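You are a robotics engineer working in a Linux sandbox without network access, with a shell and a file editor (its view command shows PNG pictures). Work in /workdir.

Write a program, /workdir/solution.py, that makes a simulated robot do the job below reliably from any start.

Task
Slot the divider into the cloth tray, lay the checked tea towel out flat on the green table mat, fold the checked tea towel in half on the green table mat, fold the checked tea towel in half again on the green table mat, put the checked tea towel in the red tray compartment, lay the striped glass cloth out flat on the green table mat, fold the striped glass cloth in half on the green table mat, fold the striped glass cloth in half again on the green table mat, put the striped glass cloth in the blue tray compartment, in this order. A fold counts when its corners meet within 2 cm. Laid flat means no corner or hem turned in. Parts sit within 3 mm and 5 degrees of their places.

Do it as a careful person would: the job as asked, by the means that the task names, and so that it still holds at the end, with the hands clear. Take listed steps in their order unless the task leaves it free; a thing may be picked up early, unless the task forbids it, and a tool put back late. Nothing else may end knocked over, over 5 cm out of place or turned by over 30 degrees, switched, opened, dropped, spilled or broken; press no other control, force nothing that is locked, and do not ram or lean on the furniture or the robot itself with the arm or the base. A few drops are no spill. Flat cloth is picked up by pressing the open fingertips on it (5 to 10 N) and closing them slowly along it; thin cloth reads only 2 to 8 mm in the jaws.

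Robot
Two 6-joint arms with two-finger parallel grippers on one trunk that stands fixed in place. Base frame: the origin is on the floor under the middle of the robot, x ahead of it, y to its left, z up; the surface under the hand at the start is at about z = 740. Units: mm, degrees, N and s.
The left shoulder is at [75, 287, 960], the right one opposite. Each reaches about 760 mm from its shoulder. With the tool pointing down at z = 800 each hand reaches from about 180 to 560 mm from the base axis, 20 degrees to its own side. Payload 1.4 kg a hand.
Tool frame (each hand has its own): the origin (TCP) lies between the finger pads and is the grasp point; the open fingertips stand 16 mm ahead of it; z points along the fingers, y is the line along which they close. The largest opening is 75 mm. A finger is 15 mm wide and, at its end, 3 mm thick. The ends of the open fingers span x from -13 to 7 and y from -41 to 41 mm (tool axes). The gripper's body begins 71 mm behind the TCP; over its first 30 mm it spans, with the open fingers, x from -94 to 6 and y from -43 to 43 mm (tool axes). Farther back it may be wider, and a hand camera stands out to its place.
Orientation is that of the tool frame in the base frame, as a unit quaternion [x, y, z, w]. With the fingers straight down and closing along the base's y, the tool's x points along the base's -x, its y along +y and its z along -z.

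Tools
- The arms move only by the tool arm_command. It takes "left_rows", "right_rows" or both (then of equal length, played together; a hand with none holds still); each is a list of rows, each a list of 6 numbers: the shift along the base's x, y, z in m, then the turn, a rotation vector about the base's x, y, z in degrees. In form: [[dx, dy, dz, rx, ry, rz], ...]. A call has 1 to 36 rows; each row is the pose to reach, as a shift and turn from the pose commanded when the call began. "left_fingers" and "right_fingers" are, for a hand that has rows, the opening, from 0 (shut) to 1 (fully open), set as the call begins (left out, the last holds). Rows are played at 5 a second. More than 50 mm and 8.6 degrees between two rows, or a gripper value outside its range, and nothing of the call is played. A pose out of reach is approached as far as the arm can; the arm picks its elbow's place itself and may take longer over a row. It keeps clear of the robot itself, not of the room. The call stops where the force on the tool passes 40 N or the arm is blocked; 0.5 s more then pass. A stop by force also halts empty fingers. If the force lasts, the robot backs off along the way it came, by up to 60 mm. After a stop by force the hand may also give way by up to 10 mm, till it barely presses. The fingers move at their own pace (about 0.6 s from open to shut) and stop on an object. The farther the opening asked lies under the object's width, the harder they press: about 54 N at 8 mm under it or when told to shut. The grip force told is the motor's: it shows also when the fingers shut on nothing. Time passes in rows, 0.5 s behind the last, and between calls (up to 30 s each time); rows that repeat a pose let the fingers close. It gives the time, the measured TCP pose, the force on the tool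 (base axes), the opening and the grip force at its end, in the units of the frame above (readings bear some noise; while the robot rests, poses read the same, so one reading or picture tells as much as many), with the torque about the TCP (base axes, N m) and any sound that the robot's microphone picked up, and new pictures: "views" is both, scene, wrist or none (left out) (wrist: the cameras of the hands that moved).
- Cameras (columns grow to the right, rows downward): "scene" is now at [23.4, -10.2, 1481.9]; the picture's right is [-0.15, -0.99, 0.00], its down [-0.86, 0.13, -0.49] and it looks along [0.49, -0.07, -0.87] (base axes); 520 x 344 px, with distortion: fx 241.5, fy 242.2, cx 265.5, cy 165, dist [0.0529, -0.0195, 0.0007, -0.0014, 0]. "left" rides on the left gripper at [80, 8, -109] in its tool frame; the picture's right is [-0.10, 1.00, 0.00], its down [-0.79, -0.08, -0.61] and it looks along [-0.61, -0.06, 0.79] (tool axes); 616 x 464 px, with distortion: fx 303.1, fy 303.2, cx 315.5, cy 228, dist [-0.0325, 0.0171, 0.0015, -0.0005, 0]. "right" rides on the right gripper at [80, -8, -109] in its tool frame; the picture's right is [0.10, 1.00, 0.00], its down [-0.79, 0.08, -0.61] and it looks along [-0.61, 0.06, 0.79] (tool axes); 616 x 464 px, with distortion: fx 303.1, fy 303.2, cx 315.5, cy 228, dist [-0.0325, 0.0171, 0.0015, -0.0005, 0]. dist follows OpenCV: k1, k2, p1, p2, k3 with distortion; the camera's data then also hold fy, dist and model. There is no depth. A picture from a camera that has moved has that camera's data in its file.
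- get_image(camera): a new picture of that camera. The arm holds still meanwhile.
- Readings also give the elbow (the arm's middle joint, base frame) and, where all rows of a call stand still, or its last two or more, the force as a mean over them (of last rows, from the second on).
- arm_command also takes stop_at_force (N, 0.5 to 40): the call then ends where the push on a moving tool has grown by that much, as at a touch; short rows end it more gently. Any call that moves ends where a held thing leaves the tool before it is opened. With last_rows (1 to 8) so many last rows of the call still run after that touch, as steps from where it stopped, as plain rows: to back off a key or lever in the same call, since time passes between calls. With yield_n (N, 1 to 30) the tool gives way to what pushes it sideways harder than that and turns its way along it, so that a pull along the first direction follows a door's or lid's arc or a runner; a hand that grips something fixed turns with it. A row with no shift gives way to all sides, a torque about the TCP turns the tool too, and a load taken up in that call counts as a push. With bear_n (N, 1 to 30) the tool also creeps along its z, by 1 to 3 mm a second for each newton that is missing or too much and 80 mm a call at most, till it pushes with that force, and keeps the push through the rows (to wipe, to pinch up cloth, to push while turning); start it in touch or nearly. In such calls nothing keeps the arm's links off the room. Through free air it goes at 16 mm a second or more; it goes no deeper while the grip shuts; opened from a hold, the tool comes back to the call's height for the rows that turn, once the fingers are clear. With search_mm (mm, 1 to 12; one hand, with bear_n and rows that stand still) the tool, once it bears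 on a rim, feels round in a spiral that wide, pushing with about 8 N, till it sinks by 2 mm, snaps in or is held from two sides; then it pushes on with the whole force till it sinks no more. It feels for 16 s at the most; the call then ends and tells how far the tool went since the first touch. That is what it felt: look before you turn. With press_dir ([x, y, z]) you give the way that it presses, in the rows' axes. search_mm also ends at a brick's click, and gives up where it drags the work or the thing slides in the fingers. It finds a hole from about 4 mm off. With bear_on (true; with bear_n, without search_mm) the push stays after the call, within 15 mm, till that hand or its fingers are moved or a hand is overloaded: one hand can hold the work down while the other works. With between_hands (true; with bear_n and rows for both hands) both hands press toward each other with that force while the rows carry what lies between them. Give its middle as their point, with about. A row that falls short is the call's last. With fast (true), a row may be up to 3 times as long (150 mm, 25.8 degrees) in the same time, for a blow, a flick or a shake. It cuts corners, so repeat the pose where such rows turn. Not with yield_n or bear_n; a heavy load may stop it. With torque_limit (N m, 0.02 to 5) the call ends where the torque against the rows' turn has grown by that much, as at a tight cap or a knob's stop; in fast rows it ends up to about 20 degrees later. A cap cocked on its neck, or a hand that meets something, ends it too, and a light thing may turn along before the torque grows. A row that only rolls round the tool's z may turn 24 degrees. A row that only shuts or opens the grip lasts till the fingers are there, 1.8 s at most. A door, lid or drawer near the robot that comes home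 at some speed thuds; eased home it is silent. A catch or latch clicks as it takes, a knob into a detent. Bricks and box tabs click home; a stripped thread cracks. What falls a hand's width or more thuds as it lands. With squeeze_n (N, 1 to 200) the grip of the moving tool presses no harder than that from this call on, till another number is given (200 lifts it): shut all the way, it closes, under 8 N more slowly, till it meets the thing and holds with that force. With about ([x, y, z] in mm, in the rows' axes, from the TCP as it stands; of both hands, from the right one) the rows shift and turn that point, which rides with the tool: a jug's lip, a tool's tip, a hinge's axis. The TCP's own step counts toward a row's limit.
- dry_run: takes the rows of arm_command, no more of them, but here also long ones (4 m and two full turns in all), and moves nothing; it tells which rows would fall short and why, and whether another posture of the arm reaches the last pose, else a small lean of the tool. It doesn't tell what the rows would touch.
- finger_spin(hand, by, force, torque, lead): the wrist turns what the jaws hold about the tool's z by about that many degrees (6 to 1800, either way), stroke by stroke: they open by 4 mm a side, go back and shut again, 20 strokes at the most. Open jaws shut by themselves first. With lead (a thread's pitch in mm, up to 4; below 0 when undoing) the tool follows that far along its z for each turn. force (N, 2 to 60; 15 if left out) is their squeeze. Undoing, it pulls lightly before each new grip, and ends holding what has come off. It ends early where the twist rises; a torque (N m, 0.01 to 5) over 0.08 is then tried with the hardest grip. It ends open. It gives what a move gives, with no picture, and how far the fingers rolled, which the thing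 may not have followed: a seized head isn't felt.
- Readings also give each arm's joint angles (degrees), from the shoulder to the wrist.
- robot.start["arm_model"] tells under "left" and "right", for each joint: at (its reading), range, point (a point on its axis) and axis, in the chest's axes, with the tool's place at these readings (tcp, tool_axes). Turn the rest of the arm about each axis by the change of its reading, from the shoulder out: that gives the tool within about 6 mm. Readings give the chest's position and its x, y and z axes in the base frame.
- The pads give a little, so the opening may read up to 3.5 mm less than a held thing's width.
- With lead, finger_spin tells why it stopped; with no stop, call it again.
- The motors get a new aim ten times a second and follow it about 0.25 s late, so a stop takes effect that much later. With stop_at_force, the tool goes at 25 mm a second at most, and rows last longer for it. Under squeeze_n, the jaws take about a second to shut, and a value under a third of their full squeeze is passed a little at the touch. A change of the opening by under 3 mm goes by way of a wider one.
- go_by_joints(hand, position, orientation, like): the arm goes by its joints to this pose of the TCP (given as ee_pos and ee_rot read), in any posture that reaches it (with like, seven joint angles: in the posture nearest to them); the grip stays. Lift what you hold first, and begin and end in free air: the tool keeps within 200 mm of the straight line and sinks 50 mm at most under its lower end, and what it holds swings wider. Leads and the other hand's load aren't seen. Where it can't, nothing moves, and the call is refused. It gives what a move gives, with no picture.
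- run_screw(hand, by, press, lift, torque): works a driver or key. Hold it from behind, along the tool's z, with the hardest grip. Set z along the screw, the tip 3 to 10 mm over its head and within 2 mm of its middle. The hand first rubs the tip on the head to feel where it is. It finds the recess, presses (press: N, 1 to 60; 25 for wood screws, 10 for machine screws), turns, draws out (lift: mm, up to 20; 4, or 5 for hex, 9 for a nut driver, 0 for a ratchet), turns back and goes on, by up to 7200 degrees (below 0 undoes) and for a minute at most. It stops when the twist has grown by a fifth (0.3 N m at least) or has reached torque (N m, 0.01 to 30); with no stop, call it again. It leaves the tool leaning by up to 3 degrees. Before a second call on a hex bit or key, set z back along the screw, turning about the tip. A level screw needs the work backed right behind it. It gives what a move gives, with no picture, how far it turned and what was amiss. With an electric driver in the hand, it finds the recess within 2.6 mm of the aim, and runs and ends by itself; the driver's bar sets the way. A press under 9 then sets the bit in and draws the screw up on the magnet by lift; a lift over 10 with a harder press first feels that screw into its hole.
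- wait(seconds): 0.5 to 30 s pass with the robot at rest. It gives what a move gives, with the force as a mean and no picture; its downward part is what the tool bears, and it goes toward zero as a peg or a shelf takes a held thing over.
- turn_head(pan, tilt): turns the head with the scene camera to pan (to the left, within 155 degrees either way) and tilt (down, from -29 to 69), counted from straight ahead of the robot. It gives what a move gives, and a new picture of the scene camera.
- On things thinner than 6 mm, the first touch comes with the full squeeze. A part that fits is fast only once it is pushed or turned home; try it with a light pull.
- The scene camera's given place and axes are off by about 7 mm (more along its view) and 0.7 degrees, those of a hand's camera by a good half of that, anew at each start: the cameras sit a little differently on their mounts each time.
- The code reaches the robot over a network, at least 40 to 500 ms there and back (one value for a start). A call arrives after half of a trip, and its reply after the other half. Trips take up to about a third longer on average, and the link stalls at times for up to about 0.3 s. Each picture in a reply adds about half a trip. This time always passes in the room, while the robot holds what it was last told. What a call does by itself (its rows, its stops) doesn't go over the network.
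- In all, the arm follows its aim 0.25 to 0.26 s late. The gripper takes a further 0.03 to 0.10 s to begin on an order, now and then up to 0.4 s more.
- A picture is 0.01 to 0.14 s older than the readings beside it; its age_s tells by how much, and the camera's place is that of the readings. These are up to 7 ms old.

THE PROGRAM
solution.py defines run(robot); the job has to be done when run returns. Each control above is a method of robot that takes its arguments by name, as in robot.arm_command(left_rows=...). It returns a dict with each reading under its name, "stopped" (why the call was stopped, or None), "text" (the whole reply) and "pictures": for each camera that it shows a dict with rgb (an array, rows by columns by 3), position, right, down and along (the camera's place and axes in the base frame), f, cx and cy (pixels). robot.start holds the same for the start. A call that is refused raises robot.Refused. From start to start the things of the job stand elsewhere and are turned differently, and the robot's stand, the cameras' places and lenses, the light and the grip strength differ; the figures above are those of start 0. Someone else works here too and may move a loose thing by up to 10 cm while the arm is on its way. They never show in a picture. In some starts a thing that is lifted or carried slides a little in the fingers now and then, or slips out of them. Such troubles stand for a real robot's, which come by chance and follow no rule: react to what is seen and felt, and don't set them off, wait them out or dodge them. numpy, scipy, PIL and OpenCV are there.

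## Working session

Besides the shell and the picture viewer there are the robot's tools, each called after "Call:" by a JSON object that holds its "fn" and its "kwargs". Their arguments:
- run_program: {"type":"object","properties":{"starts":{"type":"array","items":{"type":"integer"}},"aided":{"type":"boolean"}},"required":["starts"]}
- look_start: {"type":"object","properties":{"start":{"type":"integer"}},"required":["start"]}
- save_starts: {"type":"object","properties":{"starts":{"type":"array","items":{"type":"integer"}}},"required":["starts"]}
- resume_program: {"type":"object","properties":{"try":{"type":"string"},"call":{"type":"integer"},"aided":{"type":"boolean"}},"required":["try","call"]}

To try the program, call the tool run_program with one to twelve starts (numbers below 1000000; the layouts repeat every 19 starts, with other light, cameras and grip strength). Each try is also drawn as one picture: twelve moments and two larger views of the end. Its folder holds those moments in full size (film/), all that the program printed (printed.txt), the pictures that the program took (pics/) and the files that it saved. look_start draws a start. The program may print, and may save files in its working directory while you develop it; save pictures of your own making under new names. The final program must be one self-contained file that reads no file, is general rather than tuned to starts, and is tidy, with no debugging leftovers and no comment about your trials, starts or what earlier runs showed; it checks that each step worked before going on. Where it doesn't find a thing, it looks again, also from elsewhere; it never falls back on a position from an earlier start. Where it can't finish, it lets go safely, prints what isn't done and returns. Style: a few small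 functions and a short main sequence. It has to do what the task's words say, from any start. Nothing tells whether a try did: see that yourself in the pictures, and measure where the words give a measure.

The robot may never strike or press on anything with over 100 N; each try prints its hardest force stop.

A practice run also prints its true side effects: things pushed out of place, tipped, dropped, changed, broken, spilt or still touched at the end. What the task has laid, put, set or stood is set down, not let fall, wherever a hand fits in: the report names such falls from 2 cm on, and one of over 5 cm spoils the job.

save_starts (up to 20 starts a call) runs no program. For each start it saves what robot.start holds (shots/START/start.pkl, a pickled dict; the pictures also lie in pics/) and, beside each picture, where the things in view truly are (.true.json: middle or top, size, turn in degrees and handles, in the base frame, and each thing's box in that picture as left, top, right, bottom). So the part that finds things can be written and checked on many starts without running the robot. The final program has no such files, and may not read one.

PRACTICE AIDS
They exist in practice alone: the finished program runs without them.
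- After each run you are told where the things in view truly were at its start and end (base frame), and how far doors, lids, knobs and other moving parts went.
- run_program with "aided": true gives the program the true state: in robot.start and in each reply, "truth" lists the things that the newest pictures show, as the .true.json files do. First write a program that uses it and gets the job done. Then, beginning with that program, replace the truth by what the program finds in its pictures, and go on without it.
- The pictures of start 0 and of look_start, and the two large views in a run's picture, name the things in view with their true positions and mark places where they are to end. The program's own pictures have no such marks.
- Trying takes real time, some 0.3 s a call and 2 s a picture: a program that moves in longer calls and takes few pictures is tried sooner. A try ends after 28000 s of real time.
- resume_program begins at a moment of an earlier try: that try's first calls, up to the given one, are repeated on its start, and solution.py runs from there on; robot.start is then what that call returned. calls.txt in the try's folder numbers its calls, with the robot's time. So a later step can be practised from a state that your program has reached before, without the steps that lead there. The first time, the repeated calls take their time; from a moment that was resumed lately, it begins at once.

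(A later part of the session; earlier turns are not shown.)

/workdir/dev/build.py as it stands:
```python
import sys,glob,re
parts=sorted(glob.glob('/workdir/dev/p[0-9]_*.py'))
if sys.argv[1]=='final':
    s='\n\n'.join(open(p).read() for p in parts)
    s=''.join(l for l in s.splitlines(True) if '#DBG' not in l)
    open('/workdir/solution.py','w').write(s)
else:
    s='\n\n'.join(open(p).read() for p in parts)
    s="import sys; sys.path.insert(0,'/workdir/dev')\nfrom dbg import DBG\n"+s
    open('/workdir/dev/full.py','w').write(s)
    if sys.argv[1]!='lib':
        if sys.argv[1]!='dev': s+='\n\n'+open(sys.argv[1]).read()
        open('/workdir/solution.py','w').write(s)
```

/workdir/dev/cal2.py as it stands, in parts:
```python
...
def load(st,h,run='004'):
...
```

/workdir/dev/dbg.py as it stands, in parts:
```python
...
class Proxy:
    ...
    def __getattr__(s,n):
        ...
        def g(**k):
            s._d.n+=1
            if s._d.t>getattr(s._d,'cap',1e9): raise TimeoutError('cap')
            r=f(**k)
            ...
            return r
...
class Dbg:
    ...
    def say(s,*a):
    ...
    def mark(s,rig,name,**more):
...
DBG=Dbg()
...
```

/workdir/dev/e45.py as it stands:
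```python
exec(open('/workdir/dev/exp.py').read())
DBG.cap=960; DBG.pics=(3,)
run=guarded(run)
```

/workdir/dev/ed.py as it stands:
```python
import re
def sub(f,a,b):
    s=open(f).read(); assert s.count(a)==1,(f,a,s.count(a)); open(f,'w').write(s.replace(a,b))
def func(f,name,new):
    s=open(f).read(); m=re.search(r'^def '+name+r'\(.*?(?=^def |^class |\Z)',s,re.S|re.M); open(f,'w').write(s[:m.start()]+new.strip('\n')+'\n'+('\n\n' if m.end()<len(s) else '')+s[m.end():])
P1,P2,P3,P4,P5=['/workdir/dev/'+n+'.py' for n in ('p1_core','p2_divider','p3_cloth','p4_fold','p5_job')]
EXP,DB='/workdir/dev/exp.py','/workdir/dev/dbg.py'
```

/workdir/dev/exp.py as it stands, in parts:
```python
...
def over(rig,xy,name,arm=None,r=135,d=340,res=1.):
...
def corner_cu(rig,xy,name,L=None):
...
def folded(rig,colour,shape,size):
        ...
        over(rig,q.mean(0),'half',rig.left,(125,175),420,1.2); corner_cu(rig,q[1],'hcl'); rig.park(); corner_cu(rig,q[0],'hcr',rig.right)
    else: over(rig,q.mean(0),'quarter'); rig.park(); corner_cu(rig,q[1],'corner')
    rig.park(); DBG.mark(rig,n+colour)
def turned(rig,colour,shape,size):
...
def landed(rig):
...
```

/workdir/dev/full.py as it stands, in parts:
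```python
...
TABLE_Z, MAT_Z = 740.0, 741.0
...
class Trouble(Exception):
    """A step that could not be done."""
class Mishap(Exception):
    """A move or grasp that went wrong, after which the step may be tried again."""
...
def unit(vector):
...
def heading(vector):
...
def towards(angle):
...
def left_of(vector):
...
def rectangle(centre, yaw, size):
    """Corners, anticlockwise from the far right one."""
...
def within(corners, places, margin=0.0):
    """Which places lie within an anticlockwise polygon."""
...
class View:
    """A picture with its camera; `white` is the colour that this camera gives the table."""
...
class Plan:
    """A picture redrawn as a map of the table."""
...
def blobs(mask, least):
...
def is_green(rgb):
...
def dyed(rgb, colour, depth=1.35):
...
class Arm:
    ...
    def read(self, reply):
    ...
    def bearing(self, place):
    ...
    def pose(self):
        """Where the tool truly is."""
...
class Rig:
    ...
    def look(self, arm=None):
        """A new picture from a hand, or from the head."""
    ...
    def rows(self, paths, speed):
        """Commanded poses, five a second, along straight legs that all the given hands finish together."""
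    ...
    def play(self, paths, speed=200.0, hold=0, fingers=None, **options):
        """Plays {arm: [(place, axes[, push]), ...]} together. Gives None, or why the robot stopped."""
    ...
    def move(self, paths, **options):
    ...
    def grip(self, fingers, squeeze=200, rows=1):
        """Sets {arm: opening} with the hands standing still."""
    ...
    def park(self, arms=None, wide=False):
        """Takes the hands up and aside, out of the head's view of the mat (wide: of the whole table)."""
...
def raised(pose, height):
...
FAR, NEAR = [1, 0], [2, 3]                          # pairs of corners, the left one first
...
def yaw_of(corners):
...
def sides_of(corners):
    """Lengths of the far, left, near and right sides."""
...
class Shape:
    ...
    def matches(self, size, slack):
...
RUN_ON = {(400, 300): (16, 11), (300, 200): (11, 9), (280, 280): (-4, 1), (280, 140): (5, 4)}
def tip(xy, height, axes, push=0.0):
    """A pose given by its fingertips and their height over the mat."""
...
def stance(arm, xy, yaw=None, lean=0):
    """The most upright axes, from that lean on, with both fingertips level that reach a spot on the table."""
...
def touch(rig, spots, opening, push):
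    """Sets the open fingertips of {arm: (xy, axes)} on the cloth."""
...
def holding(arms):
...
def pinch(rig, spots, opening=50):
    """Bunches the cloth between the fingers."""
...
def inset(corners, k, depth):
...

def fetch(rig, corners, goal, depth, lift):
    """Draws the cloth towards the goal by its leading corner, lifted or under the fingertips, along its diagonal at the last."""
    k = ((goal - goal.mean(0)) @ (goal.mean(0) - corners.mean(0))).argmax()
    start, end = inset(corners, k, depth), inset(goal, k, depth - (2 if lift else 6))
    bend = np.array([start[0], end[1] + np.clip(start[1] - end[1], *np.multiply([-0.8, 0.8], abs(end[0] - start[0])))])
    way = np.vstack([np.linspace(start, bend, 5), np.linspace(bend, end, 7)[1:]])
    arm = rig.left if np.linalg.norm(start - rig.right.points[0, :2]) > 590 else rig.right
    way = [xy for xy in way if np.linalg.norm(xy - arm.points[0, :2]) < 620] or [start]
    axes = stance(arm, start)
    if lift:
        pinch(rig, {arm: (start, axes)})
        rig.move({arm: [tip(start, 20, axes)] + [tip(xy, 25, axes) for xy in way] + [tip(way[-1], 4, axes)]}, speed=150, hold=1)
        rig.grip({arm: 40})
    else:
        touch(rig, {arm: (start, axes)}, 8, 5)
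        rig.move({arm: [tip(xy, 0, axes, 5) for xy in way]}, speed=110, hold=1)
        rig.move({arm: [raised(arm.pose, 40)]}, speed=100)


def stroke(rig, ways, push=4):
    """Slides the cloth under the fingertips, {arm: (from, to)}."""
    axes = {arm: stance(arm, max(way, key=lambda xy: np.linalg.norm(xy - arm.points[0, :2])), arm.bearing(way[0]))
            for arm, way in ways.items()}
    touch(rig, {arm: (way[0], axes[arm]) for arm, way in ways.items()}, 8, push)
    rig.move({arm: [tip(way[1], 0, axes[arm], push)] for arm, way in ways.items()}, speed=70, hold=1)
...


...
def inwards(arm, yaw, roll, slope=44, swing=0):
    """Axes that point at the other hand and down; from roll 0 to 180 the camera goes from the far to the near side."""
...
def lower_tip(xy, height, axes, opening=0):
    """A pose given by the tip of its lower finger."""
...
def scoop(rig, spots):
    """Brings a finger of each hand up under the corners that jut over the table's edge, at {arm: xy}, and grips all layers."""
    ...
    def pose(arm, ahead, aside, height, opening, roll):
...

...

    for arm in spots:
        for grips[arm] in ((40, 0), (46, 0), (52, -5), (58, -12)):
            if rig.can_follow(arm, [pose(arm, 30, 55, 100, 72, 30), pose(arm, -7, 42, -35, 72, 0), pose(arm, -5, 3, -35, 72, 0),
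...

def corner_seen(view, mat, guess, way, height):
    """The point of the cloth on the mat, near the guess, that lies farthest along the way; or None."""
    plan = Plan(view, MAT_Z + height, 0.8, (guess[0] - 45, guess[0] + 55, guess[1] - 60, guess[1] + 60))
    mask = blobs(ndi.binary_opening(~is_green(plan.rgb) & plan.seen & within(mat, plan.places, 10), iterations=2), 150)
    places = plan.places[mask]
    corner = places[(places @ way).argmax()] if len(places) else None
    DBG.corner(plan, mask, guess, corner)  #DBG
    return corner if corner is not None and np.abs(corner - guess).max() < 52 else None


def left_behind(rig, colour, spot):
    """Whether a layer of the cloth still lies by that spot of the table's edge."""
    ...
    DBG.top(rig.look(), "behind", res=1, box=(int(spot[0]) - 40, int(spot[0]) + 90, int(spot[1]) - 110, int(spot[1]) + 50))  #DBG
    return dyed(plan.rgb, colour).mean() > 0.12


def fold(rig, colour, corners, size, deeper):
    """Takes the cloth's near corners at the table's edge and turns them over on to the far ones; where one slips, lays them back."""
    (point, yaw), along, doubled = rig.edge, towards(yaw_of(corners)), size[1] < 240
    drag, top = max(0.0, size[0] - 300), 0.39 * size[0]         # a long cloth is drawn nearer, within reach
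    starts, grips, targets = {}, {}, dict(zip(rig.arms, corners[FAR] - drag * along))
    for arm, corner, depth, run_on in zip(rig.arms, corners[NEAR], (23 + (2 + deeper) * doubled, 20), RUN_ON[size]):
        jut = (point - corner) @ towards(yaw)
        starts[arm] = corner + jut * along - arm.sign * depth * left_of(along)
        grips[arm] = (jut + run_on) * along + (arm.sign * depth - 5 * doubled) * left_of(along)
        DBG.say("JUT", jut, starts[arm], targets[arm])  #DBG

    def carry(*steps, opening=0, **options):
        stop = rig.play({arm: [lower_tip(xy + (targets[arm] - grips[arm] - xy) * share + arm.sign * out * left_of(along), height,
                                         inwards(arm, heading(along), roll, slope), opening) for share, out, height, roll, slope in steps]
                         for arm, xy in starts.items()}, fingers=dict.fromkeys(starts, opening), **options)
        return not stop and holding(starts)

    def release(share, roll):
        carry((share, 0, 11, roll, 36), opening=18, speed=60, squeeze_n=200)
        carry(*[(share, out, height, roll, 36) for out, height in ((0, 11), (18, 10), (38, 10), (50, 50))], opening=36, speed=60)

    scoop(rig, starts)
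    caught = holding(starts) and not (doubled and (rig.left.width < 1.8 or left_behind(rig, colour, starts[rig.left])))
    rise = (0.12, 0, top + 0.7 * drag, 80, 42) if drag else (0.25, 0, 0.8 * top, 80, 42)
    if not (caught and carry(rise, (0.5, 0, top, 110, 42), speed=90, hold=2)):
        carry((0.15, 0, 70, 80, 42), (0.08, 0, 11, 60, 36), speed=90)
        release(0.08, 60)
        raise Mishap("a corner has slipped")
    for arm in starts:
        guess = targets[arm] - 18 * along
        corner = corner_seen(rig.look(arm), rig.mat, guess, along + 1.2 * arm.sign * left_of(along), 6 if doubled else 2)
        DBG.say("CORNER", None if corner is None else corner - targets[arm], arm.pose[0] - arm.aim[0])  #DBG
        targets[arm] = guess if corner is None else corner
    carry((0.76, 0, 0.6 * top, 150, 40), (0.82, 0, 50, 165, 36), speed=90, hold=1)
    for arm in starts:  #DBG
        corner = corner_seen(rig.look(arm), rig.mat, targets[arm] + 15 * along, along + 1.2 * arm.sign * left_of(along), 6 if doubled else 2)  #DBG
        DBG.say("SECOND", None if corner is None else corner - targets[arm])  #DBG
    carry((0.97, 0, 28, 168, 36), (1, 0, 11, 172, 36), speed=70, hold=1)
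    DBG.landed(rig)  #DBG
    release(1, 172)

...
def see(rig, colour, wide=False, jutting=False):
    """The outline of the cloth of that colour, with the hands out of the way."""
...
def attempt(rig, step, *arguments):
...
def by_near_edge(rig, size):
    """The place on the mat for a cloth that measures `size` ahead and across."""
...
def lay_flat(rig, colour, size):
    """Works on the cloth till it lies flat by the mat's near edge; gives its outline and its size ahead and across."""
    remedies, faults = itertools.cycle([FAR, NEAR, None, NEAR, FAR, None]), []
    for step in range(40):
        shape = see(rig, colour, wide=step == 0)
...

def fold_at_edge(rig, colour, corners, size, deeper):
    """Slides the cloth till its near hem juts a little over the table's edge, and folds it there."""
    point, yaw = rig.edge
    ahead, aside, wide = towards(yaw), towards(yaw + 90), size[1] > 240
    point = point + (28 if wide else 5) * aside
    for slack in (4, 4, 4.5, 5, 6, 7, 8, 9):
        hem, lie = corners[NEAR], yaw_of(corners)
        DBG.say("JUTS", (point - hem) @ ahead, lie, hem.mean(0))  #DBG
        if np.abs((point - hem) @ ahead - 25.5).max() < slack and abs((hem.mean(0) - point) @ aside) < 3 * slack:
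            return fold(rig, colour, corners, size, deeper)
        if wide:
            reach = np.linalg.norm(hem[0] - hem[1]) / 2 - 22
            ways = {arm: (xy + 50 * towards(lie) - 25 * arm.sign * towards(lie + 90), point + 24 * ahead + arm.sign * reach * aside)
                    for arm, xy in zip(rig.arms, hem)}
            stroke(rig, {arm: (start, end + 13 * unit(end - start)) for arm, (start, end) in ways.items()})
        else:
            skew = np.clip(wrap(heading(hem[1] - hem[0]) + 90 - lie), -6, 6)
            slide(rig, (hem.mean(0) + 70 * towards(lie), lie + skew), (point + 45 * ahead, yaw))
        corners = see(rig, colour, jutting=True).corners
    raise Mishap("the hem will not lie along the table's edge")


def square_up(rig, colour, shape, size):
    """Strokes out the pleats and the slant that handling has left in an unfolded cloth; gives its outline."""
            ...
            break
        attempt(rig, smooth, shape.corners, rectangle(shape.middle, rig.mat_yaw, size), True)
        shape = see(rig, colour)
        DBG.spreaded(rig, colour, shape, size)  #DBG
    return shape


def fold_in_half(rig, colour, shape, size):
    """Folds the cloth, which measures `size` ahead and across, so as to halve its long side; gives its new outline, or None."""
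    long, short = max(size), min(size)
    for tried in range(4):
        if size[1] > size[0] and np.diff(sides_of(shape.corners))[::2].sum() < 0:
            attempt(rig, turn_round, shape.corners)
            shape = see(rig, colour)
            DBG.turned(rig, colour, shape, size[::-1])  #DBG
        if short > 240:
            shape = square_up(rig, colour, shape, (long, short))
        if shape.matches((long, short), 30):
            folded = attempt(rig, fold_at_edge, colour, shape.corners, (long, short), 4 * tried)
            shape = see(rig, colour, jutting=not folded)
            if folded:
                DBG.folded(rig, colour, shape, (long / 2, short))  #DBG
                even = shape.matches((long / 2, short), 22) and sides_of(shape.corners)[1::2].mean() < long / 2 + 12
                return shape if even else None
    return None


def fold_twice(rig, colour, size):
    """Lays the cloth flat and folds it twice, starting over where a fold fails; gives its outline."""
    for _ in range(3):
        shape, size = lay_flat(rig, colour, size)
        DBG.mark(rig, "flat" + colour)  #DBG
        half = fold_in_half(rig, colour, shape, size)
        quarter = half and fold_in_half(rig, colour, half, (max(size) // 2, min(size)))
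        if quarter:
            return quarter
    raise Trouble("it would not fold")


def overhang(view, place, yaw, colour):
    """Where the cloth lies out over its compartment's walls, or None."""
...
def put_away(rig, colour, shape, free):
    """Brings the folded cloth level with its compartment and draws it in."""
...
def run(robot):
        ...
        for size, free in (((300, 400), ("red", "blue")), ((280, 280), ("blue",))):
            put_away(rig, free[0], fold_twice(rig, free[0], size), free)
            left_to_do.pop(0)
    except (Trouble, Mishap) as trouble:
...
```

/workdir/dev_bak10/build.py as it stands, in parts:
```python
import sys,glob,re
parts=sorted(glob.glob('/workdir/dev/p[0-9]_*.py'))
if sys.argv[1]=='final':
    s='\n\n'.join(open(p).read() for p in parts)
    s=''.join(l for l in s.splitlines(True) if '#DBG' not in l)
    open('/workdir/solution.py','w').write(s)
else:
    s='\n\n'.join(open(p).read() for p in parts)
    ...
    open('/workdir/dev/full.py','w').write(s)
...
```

```bash
cd /workdir; cat > /tmp/ed1.py <<'E'
exec(open('/workdir/dev/ed.py').read())
func(P4,'fetch','''
def fetch(rig, corners, goal, depth, lift):
    """Draws the cloth towards the goal by its leading corner: lifted, or under the fingertips once its leading hem is straight."""
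    other, k = np.argsort((goal - goal.mean(0)) @ (goal.mean(0) - corners.mean(0)))[2:]
    start, end, hem = inset(corners, k, depth), inset(goal, k, depth - (2 if lift else 6)), goal[k] - goal[other]
    straight = start if lift else start + unit(hem) * (np.linalg.norm(hem) + 15 - (corners[k] - corners[other]) @ unit(hem))
    bend = np.array([start[0], end[1] + np.clip(start[1] - end[1], *np.multiply([-1, 1], (0.8 if lift else 1.2) * abs(end[0] - start[0])))])
    way = np.vstack([np.linspace(start, straight, 4)[1:-1], np.linspace(straight, bend, 5), np.linspace(bend, end, 7)[1:]])
    arm = rig.left if np.linalg.norm(start - rig.right.points[0, :2]) > 590 else rig.right
    way = [xy for xy in way if np.linalg.norm(xy - arm.points[0, :2]) < 620] or [start]
    axes = stance(arm, start)
    if lift:
        pinch(rig, {arm: (start, axes)})
        rig.move({arm: [tip(xy, 25, axes) for xy in way] + [tip(way[-1], 4, axes)]}, speed=150, hold=1)
        rig.grip({arm: 40})
    else:
        touch(rig, {arm: (start, axes)}, 8, 5)
        rig.move({arm: [tip(xy, 0, axes, 5) for xy in way]}, speed=110, hold=1)
        rig.move({arm: [raised(arm.pose, 40)]}, speed=100)
''')
sub(P4,'''    """Slides the cloth under the fingertips, {arm: (from, to)}."""
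    axes = {arm: stance(arm, max(way, key=lambda xy: np.linalg.norm(xy - arm.points[0, :2])), arm.bearing(way[0]))
            for arm, way in ways.items()}
''','''    """Slides the cloth under the fingertips, {arm: (from, to)}; hands that work close together lean apart."""
    axes = {arm: stance(arm, max(way, key=lambda xy: np.linalg.norm(xy - arm.points[0, :2])), arm.bearing(way[0]))
            for arm, way in ways.items()}
    if len(ways) == 2 and np.linalg.norm(np.subtract(*ways.values()), axis=1).min() < 190:
        axes = {arm: inwards(arm, 0, 180, 73) for arm in ways}
''')
sub(P4,'''    for arm in spots:
        for grips[arm] in ((40, 0)''','''    rig.grip(dict.fromkeys(spots, 72))
    for arm in spots:
        for grips[arm] in ((40, 0)''')
func(P4,'corner_seen','''
def corner_seen(view, mat, guess, way, height):
    """The point of the cloth on the mat, near the guess, that lies farthest along the way; or else the guess."""
    plan = Plan(view, MAT_Z + height, 0.8, (guess[0] - 50, guess[0] + 45, guess[1] - 55, guess[1] + 55))
    mask = blobs(ndi.binary_opening(~is_green(plan.rgb) & plan.seen & within(mat, plan.places, 10), iterations=2), 300)
    corner = max(plan.places[mask], key=lambda xy: xy @ way, default=guess)
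    DBG.corner(plan, mask, guess, corner)  #DBG
    return corner if (np.abs(corner - guess) < [41, 50]).all() else guess
''')
func(P4,'fold','''
def fold(rig, colour, corners, size, deeper):
    """Takes the cloth's near corners at the table's edge and turns them over on to the far ones; where one slips, lays them back."""
    (point, yaw), along, doubled = rig.edge, towards(yaw_of(corners)), size[1] < 240
    drag, top = max(0.0, size[0] - 300), 0.39 * size[0]         # a long cloth is drawn nearer, within reach
    thickness = dict(zip(rig.arms, (5, 11) if doubled else (2, 2)))
    starts, grips, targets = {}, {}, dict(zip(rig.arms, corners[FAR] - (drag + 15) * along))
    for arm, corner, depth, run_on in zip(rig.arms, corners[NEAR], (23 + deeper * doubled, 19), RUN_ON[size]):
        jut = (point - corner) @ towards(yaw)
        starts[arm] = corner + jut * along - arm.sign * depth * left_of(along)
        grips[arm] = (jut + run_on) * along + (arm.sign * depth - 2) * left_of(along)
        DBG.say("JUT", jut, starts[arm], targets[arm])  #DBG

    def carry(*steps, arms=rig.arms, opening=0, **options):
        moves = {arm: targets[arm] - grips[arm] - starts[arm] for arm in rig.arms}
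        if doubled:                                             # so short a hem must not be stretched
            moves[rig.right] += ((moves[rig.left] - moves[rig.right]) @ left_of(along) + 2) * left_of(along)
        stop = rig.play({arm: [lower_tip(starts[arm] + moves[arm] * share + arm.sign * out * left_of(along), height + thickness[arm],
                                         inwards(arm, heading(along), roll, slope), opening) for share, out, height, roll, slope in steps]
                         for arm in arms}, fingers=dict.fromkeys(arms, opening), **options)
        return not stop and holding(arms)

    def release(share, roll):
        for arm in rig.arms[::-1]:                              # one after the other, and steeply, so as not to drag the cloth along
            carry((share, 0, 9, roll, 36), (share, 2, 9, roll, 56), arms=[arm], opening=18, speed=60, squeeze_n=200)
            carry(*[(share, out, height, roll, 56) for out, height in ((4, 9), (18, 9), (36, 10), (48, 50))], arms=[arm], opening=32, speed=60)

    scoop(rig, starts)
    caught = holding(starts) and not (doubled and (rig.left.width < 1.7 or left_behind(rig, colour, starts[rig.left])))
    rise = (0.12, 0, top + 0.7 * drag, 80, 42) if drag else (0.26, 0, 0.8 * top - 4, 80, 42)
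    if not (caught and carry(rise, (0.53, 0, top - 4, 110, 42), (0.78, 0, 0.6 * top - 4, 150, 40), (0.84, 0, 48, 166, 36), speed=90, hold=2)):
        carry((0.15, 0, 70, 80, 42), (0.08, 0, 9, 60, 36), speed=90)
        release(0.08, 60)
        raise Mishap("a corner has slipped")
    for arm in starts:
        was = targets[arm]  #DBG
        targets[arm] = corner_seen(rig.look(arm), rig.mat, targets[arm], along + 1.5 * arm.sign * left_of(along), 0.8 * thickness[arm])
        DBG.say("CORNER", targets[arm] - was, arm.pose[0] - arm.aim[0])  #DBG
    carry((0.97, 0, 25, 168, 36), (1, 0, 9, 172, 36), speed=70, hold=1)
    DBG.landed(rig)  #DBG
    release(1, 172)
''')
sub(P4,'dyed(plan.rgb, colour).mean() > 0.12','dyed(plan.rgb, colour).mean() > 0.05')
func(P5,'fold_at_edge','''
def fold_at_edge(rig, colour, corners, size, deeper):
    """Slides the cloth till its near hem juts a little over the table's edge, and folds it there."""
    point, yaw = rig.edge
    ahead, aside, wide = towards(yaw), towards(yaw + 90), size[1] > 240
    point = point + (28 if wide else 15) * aside
    for slack in (3.5, 3.5, 4, 5, 6.5, 9):
        hem, lie = corners[NEAR], yaw_of(corners)
        surplus, shift = (point - hem) @ ahead - [23.5, 23.5 if wide else 22], (point - hem.mean(0)) @ aside
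        DBG.say("JUTS", (point - hem) @ ahead, lie, shift)  #DBG
        if np.abs(surplus).max() < slack and abs(shift) < 20:
            return fold(rig, colour, corners, size, deeper)
        ways = {}
        for arm, corner, back in zip(rig.arms, hem, surplus):
            start = corner + (50 if wide else 58) * towards(lie) - 25 * arm.sign * towards(lie + 90)
            way = back * ahead + (shift + 3 * arm.sign) * aside * (abs(shift) + np.abs(surplus).min() > 20)
            ways[arm] = start, start + way + min(15 if abs(back) > 15 else 12, 4 * np.linalg.norm(way)) * unit(way)
        stroke(rig, ways)
        corners = see(rig, colour, jutting=True).corners
    raise Mishap("the hem will not lie along the table's edge")
''')
sub(P5,'''        attempt(rig, smooth, shape.corners, rectangle(shape.middle, rig.mat_yaw, size), True)
''','''        goal = rectangle(shape.middle, rig.mat_yaw, size)
        attempt(rig, smooth, shape.corners, goal if within(rig.mat, goal).all() else by_near_edge(rig, size), True)
''')
sub(P5,'for step in range(40):','for step in range(22):')
func(P5,'fold_in_half','''
def fold_in_half(rig, colour, shape, size):
    """Folds the cloth, which measures `size` ahead and across, so as to halve its long side; gives its new outline, or None."""
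    long, short = max(size), min(size)
    for tried in range(4):
        if size[1] > size[0] and np.diff(sides_of(shape.corners))[::2].sum() < 0:
            attempt(rig, turn_round, shape.corners)
            shape = see(rig, colour)
            DBG.turned(rig, colour, shape, size[::-1])  #DBG
        if short > 240:
            shape = square_up(rig, colour, shape, (long, short))
        if shape.matches((long, short), 30):
            folded = attempt(rig, fold_at_edge, colour, shape.corners, (long, short), 3 * tried)
            shape = see(rig, colour, jutting=not folded)
            if folded:
                DBG.folded(rig, colour, shape, (long / 2, short))  #DBG
                return shape
    return None


def is_even(shape, size):
    """Whether the outline is that of a fold with its corners together."""
    return shape.matches(size, 22) and sides_of(shape.corners)[1::2].mean() < size[0] + 14
''')
func(P5,'fold_twice','''
def fold_twice(rig, colour, size):
    """Lays the cloth flat and folds it twice, starting over where that fails; gives its outline and whether it is even."""
    long, short = max(size), min(size)
    for _ in range(2):
        shape, size = lay_flat(rig, colour, size)
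        DBG.mark(rig, "flat" + colour)  #DBG
        half = fold_in_half(rig, colour, shape, size)
        quarter = half and is_even(half, (long / 2, short)) and fold_in_half(rig, colour, half, (long // 2, short))
        if quarter:
            return quarter, is_even(quarter, (short / 2, long / 2))
    raise Trouble("it would not fold")
''')
sub(P5,'''            put_away(rig, free[0], fold_twice(rig, free[0], size), free)
''','''            shape, even = fold_twice(rig, free[0], size)
            if not even:
                print(f"Not done well: the second fold of {left_to_do[0]} is uneven.")
            put_away(rig, free[0], shape, free)
''')
sub(P5,'''            shape = see(rig, colour)
        if attempt(rig, draw_in''','''            shape = see(rig, colour)
            DBG.slid(rig, shape)  #DBG
        if attempt(rig, draw_in''')
sub(DB,"if s._d.t>getattr(s._d,'cap',1e9): raise","if time.time()-s._d.t0>getattr(s._d,'cap',1e9): raise")
open(EXP,'a').write('''
def slid(rig,shape):
    corner_cu(rig,shape.corners[1],'scorner',rig.right); rig.park()
DBG.slid=slid
''')
sub(EXP,"else: over(rig,q.mean(0),'quarter'); rig.park(); corner_cu(rig,q[1],'corner')","else: over(rig,q.mean(0),'quarter',rig.left); corner_cu(rig,shape.corners[1],'corner')")
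E
python3 /tmp/ed1.py; sed -i 's/DBG.cap=960/DBG.cap=1900/' dev/e45.py; python3 dev/build.py dev/e45.py; cat dev/off.py
cat > dev/t_corner.py <<'E'
import cv2,glob,re,sys,numpy as np,pickle
exec(open('/workdir/dev/off.py').read())
A=lambda s:np.array(s.split(),float); rows=[]
def show(plan,mask,guess,c):
    im=plan.rgb.copy(); im[mask^ndi.binary_erosion(mask)]=(0,255,255)
    for p,col in ((guess,(0,0,0)),(c,(255,255,0))): cv2.drawMarker(im,tuple(int(v) for v in ((p-plan.origin)/plan.step)[::-1]),col,0,9)
    cur.append(im[::-1,::-1,::-1][:118,:137])
DBG.corner=show
for d in sorted(glob.glob('/workdir/runs/08[67]_*')):
    cur=[];T=[];S=[]
    for l in open(d+'/log.txt'):
        b=re.findall(r'\[([-\d. e]+)\]',l)
        if '] JUT ' in l: T.append(A(b[1])); S.append(A(b[0]))
        if ('] CORNER' if '086' in d else '] SECOND') in l:
            n=int(l[1:].split()[0]); f=glob.glob(d+f'/v_{n:03d}_*.pkl')[0]; s=1 if 'left' in f else -1
            v=View.__new__(View); v.__dict__.update(pickle.load(open(f,'rb'))); dbl=S[-2][1]-S[-1][1]<190
            corner_seen(v,v.mat,T[-2 if s>0 else -1]-[15,0],np.array([1,1.5*s]),.8*((5 if s>0 else 11) if dbl else 2))
    cur=(cur+[np.zeros((118,137,3),np.uint8)]*8)[:8]; rows.append(np.vstack(cur))
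cv2.imwrite('/workdir/v.png',np.vstack([np.hstack(rows[:12]),np.hstack(rows[12:])]))
E
python3 dev/t_corner.py
```

```text
import sys,pickle,glob,os; sys.path.insert(0,'/workdir/dev')
os.system('python3 /workdir/dev/build.py lib')
from full import *
def loadview(f):
    d=pickle.load(open(f,'rb')); v=View.__new__(View); v.__dict__.update(d); return v
def draw(plan,border=None,pts=(),sc=2,lines=()):
    im=np.ascontiguousarray(cv2.resize(plan.rgb,None,fx=sc,fy=sc,interpolation=cv2.INTER_CUBIC))
    P=lambda p:tuple(np.round(((np.array(p)[:2]-plan.origin)/plan.step+.5)*sc-.5).astype(int)[::-1].tolist())
    if border is not None:
        for p in border[::2]: cv2.circle(im,P(p),0,(255,255,0))
    for p in pts: cv2.drawMarker(im,P(p),(0,0,0),0,9)
    for q in lines: cv2.polylines(im,[np.array([P(p) for p in q])],True,(0,255,255))
    return np.ascontiguousarray(im[::-1,::-1])
def save(ims,cols=2,f='/workdir/v.png'):
    h=max(i.shape[0] for i in ims); w=max(i.shape[1] for i in ims); M=np.zeros((h*((len(ims)+cols-1)//cols),w*cols,3),np.uint8)
    for k,i in enumerate(ims): M[k//cols*h:k//cols*h+i.shape[0],k%cols*w:k%cols*w+i.shape[1]]=i
    cv2.imwrite(f,M[...,::-1])
```

View /workdir/v.png

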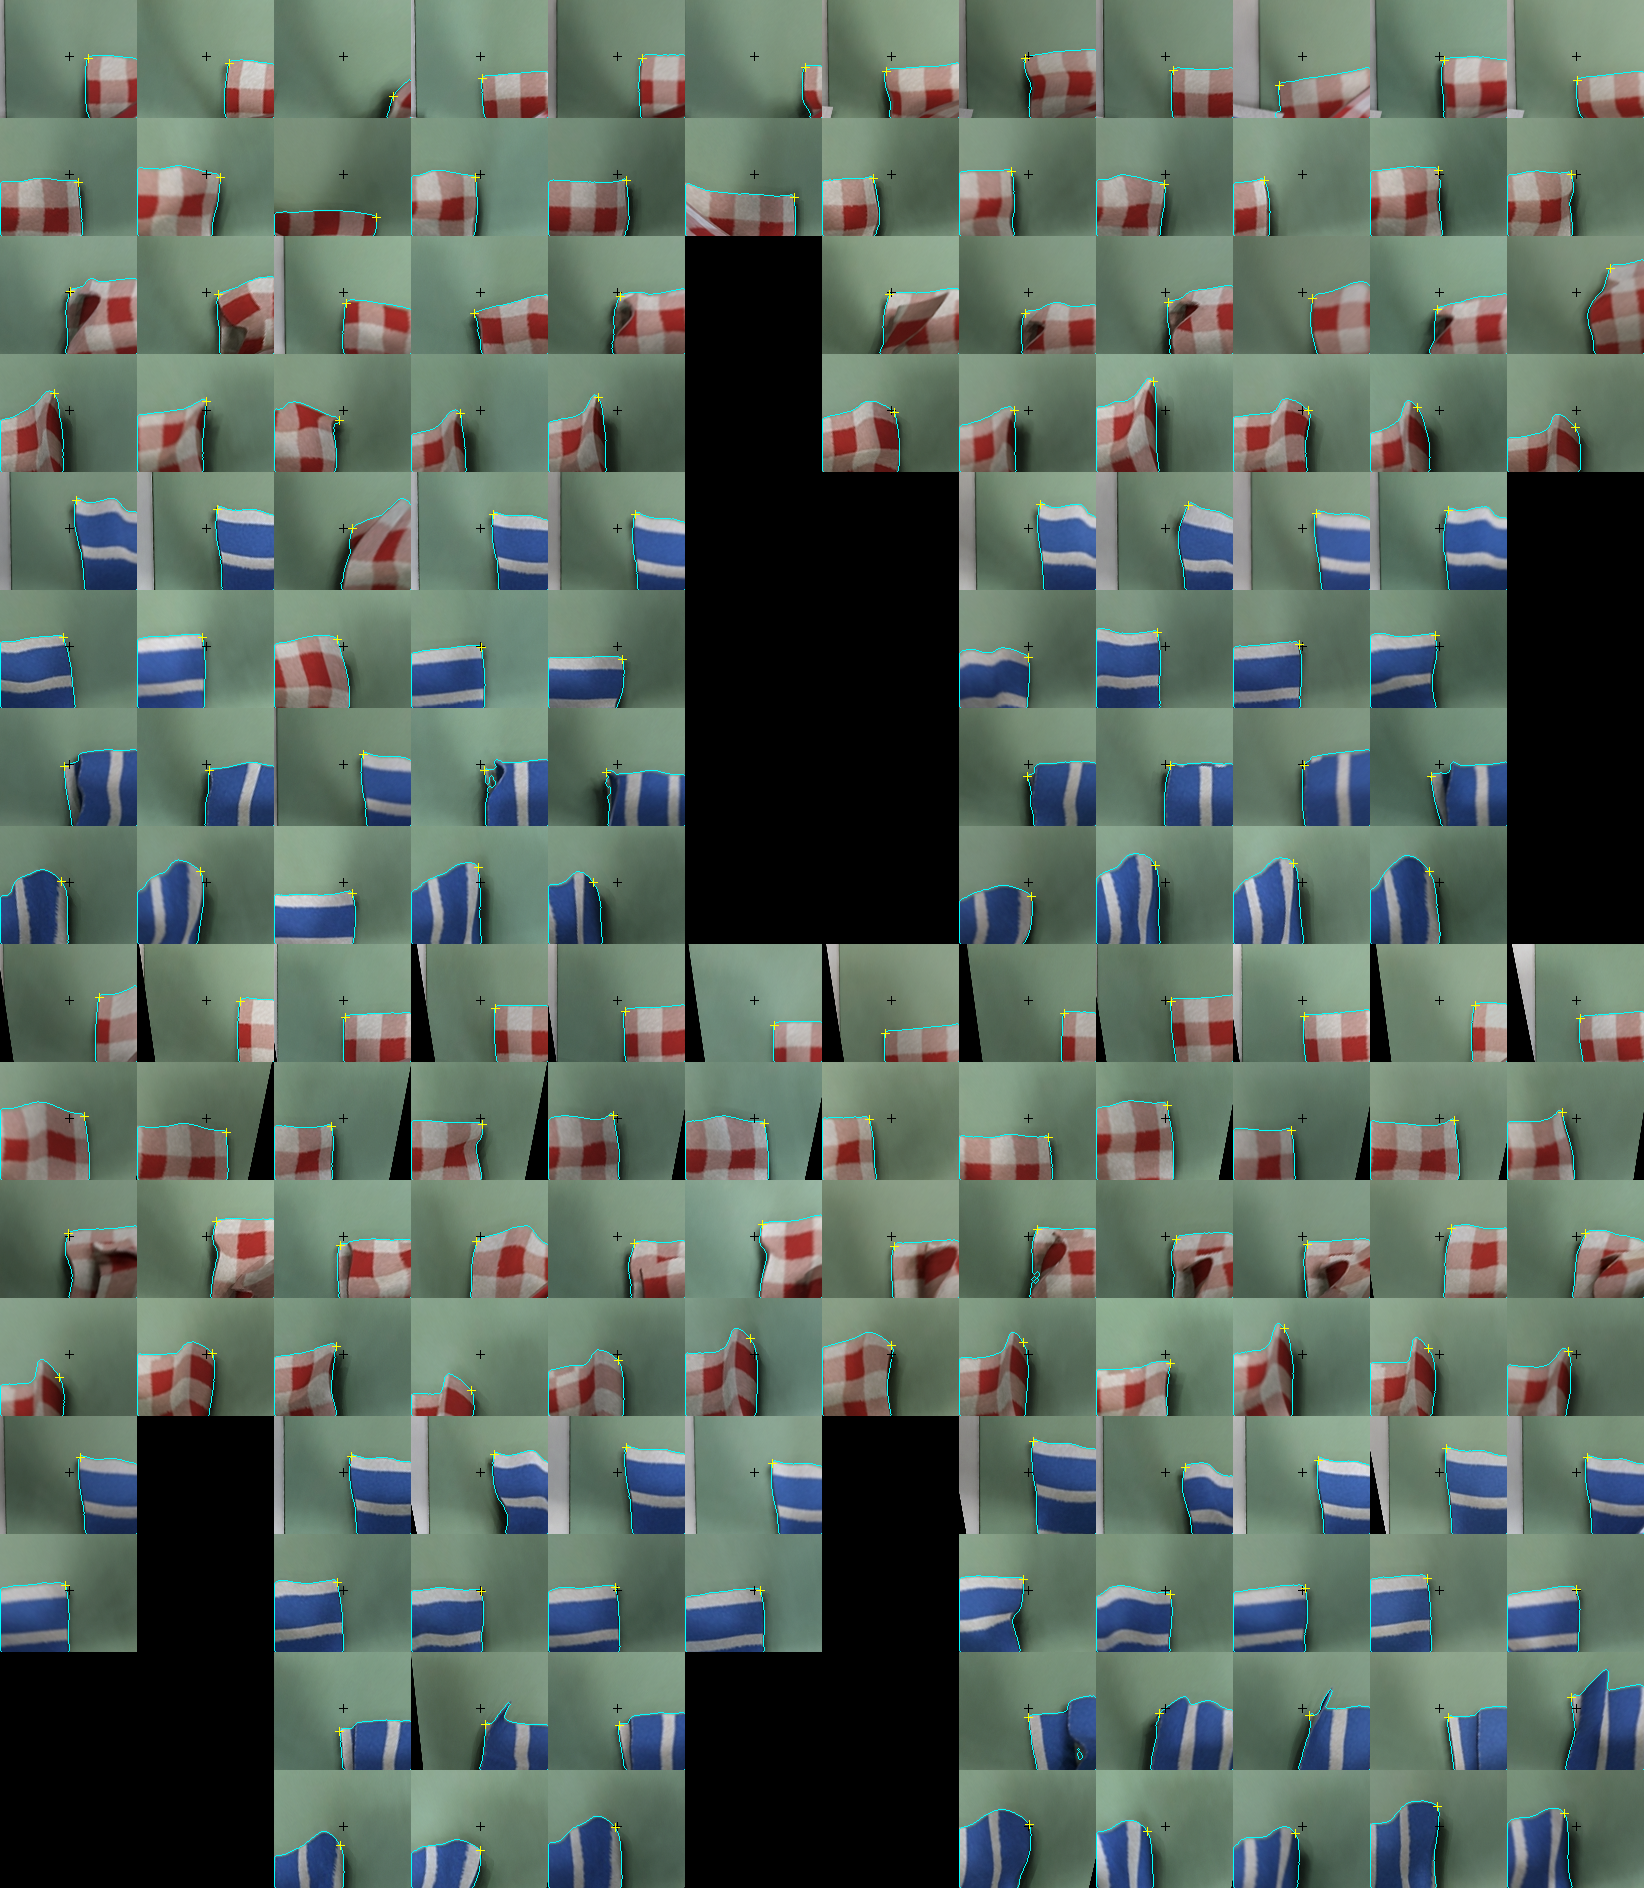

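```bash
cd /workdir; python3 dev/sheet.py 086 hcl:0:1 hcr:0:1 target:2:1.2 corner:0:1 pcorner:0:1 hcl:1:1 hcr:1:1 target:6:1.2 corner:1:1 pcorner:1:1
```

```text
(no output)
```

View /workdir/v.png

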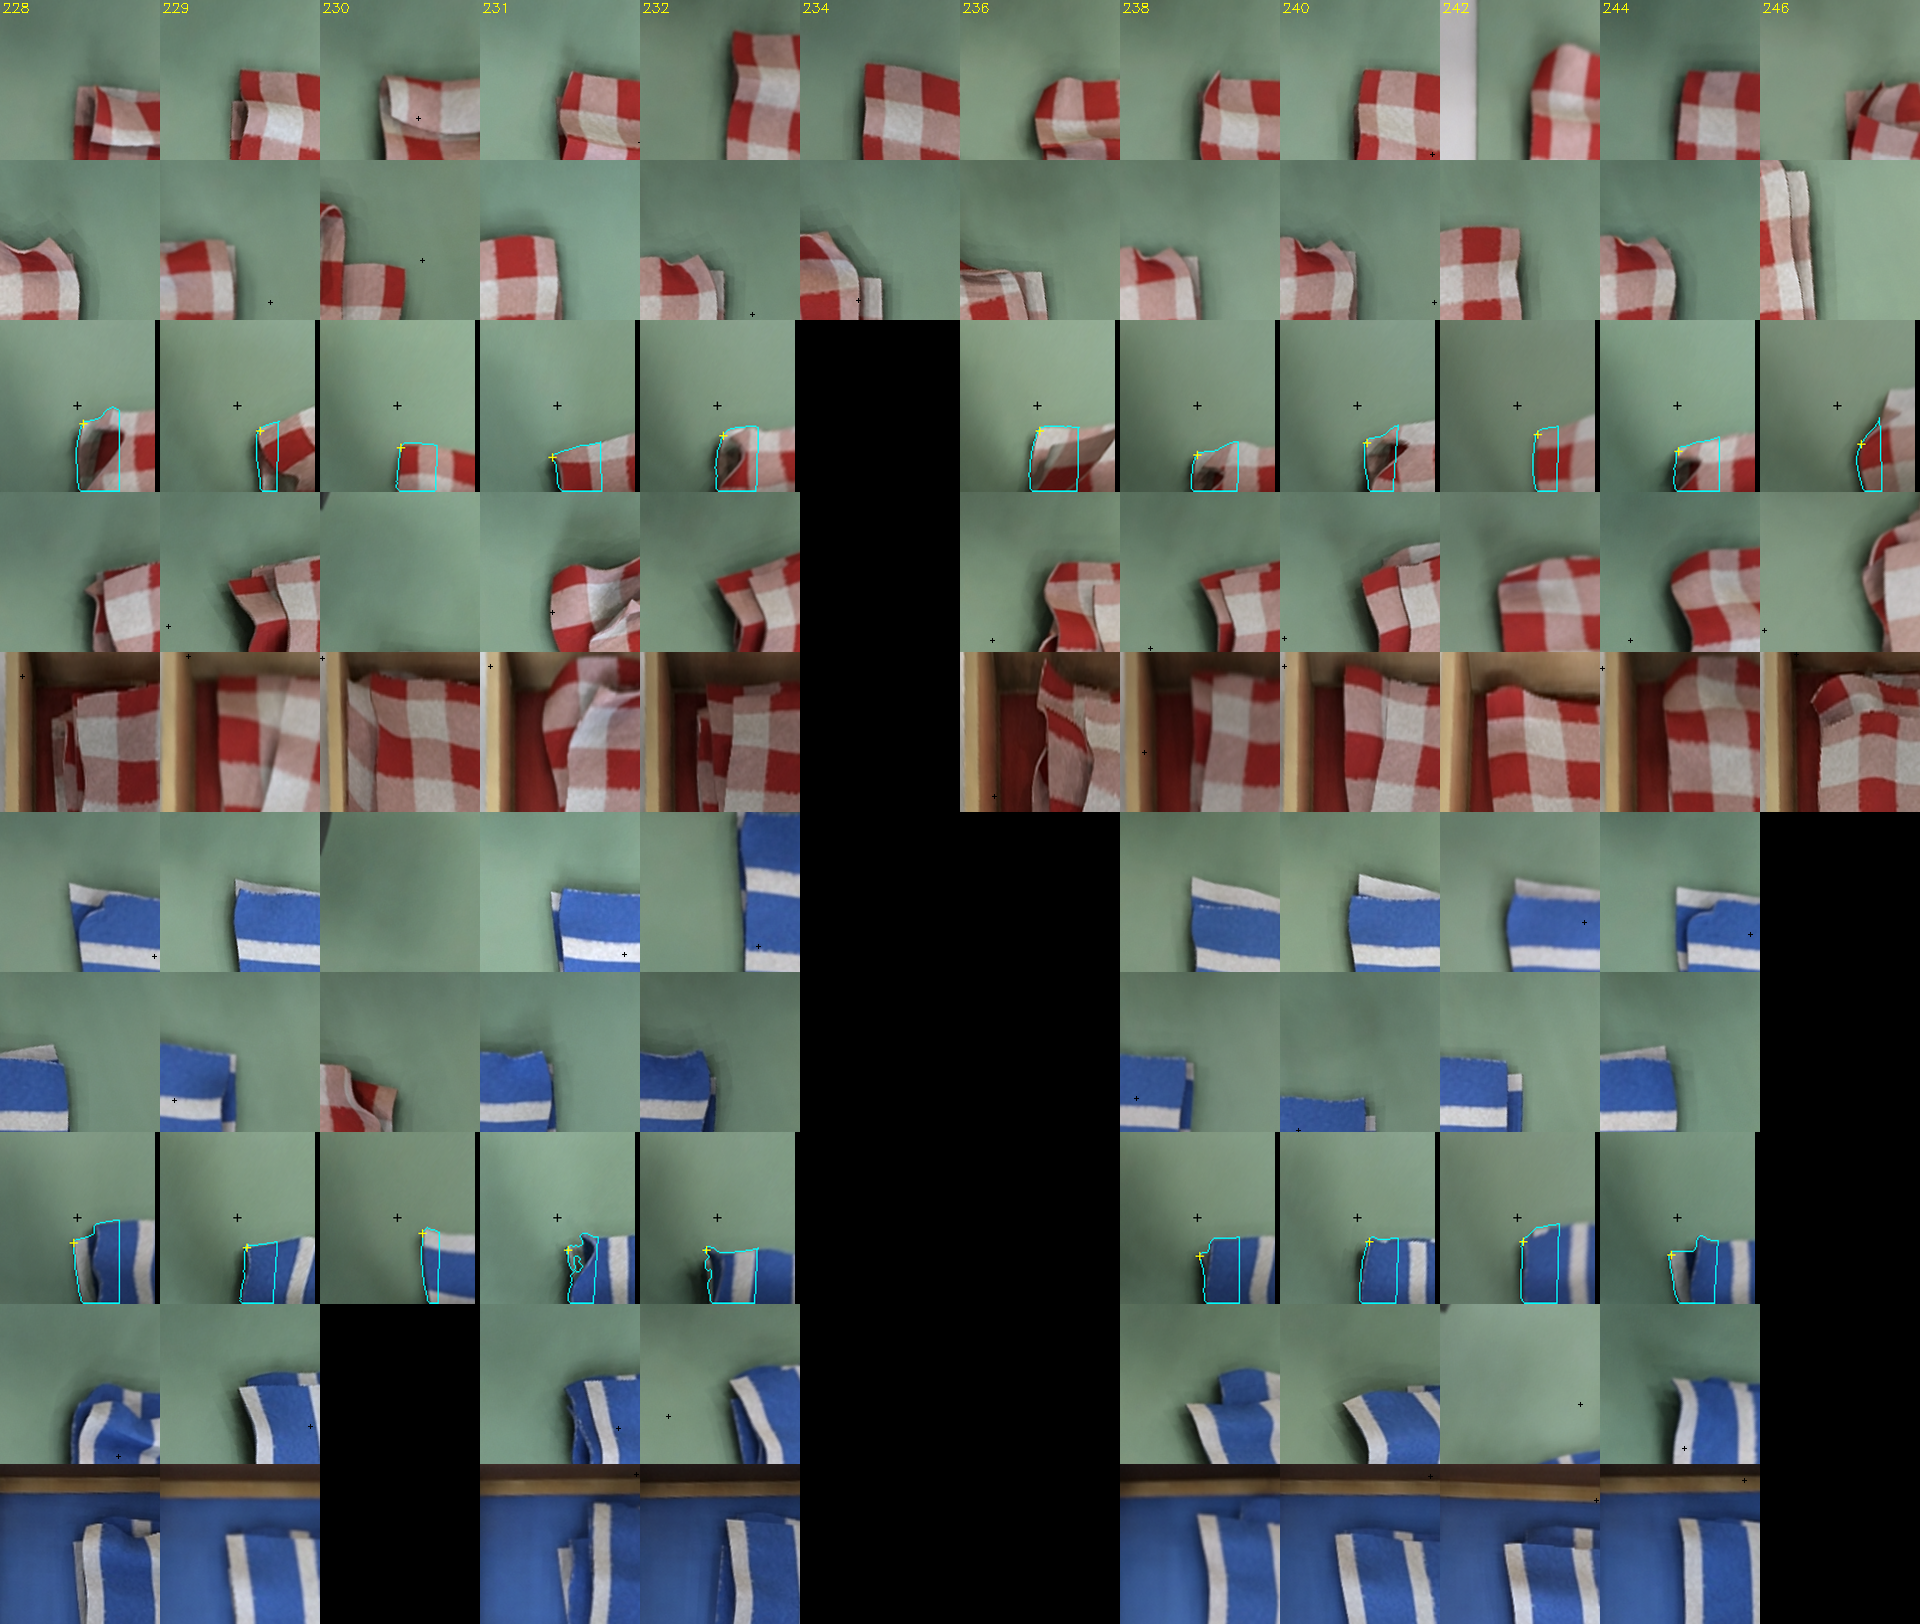

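```bash
cd /workdir; python3 dev/sheet.py 086 half:0:1.1 landed:0:0.73 scoop:0:0.6
```

```text
(no output)
```

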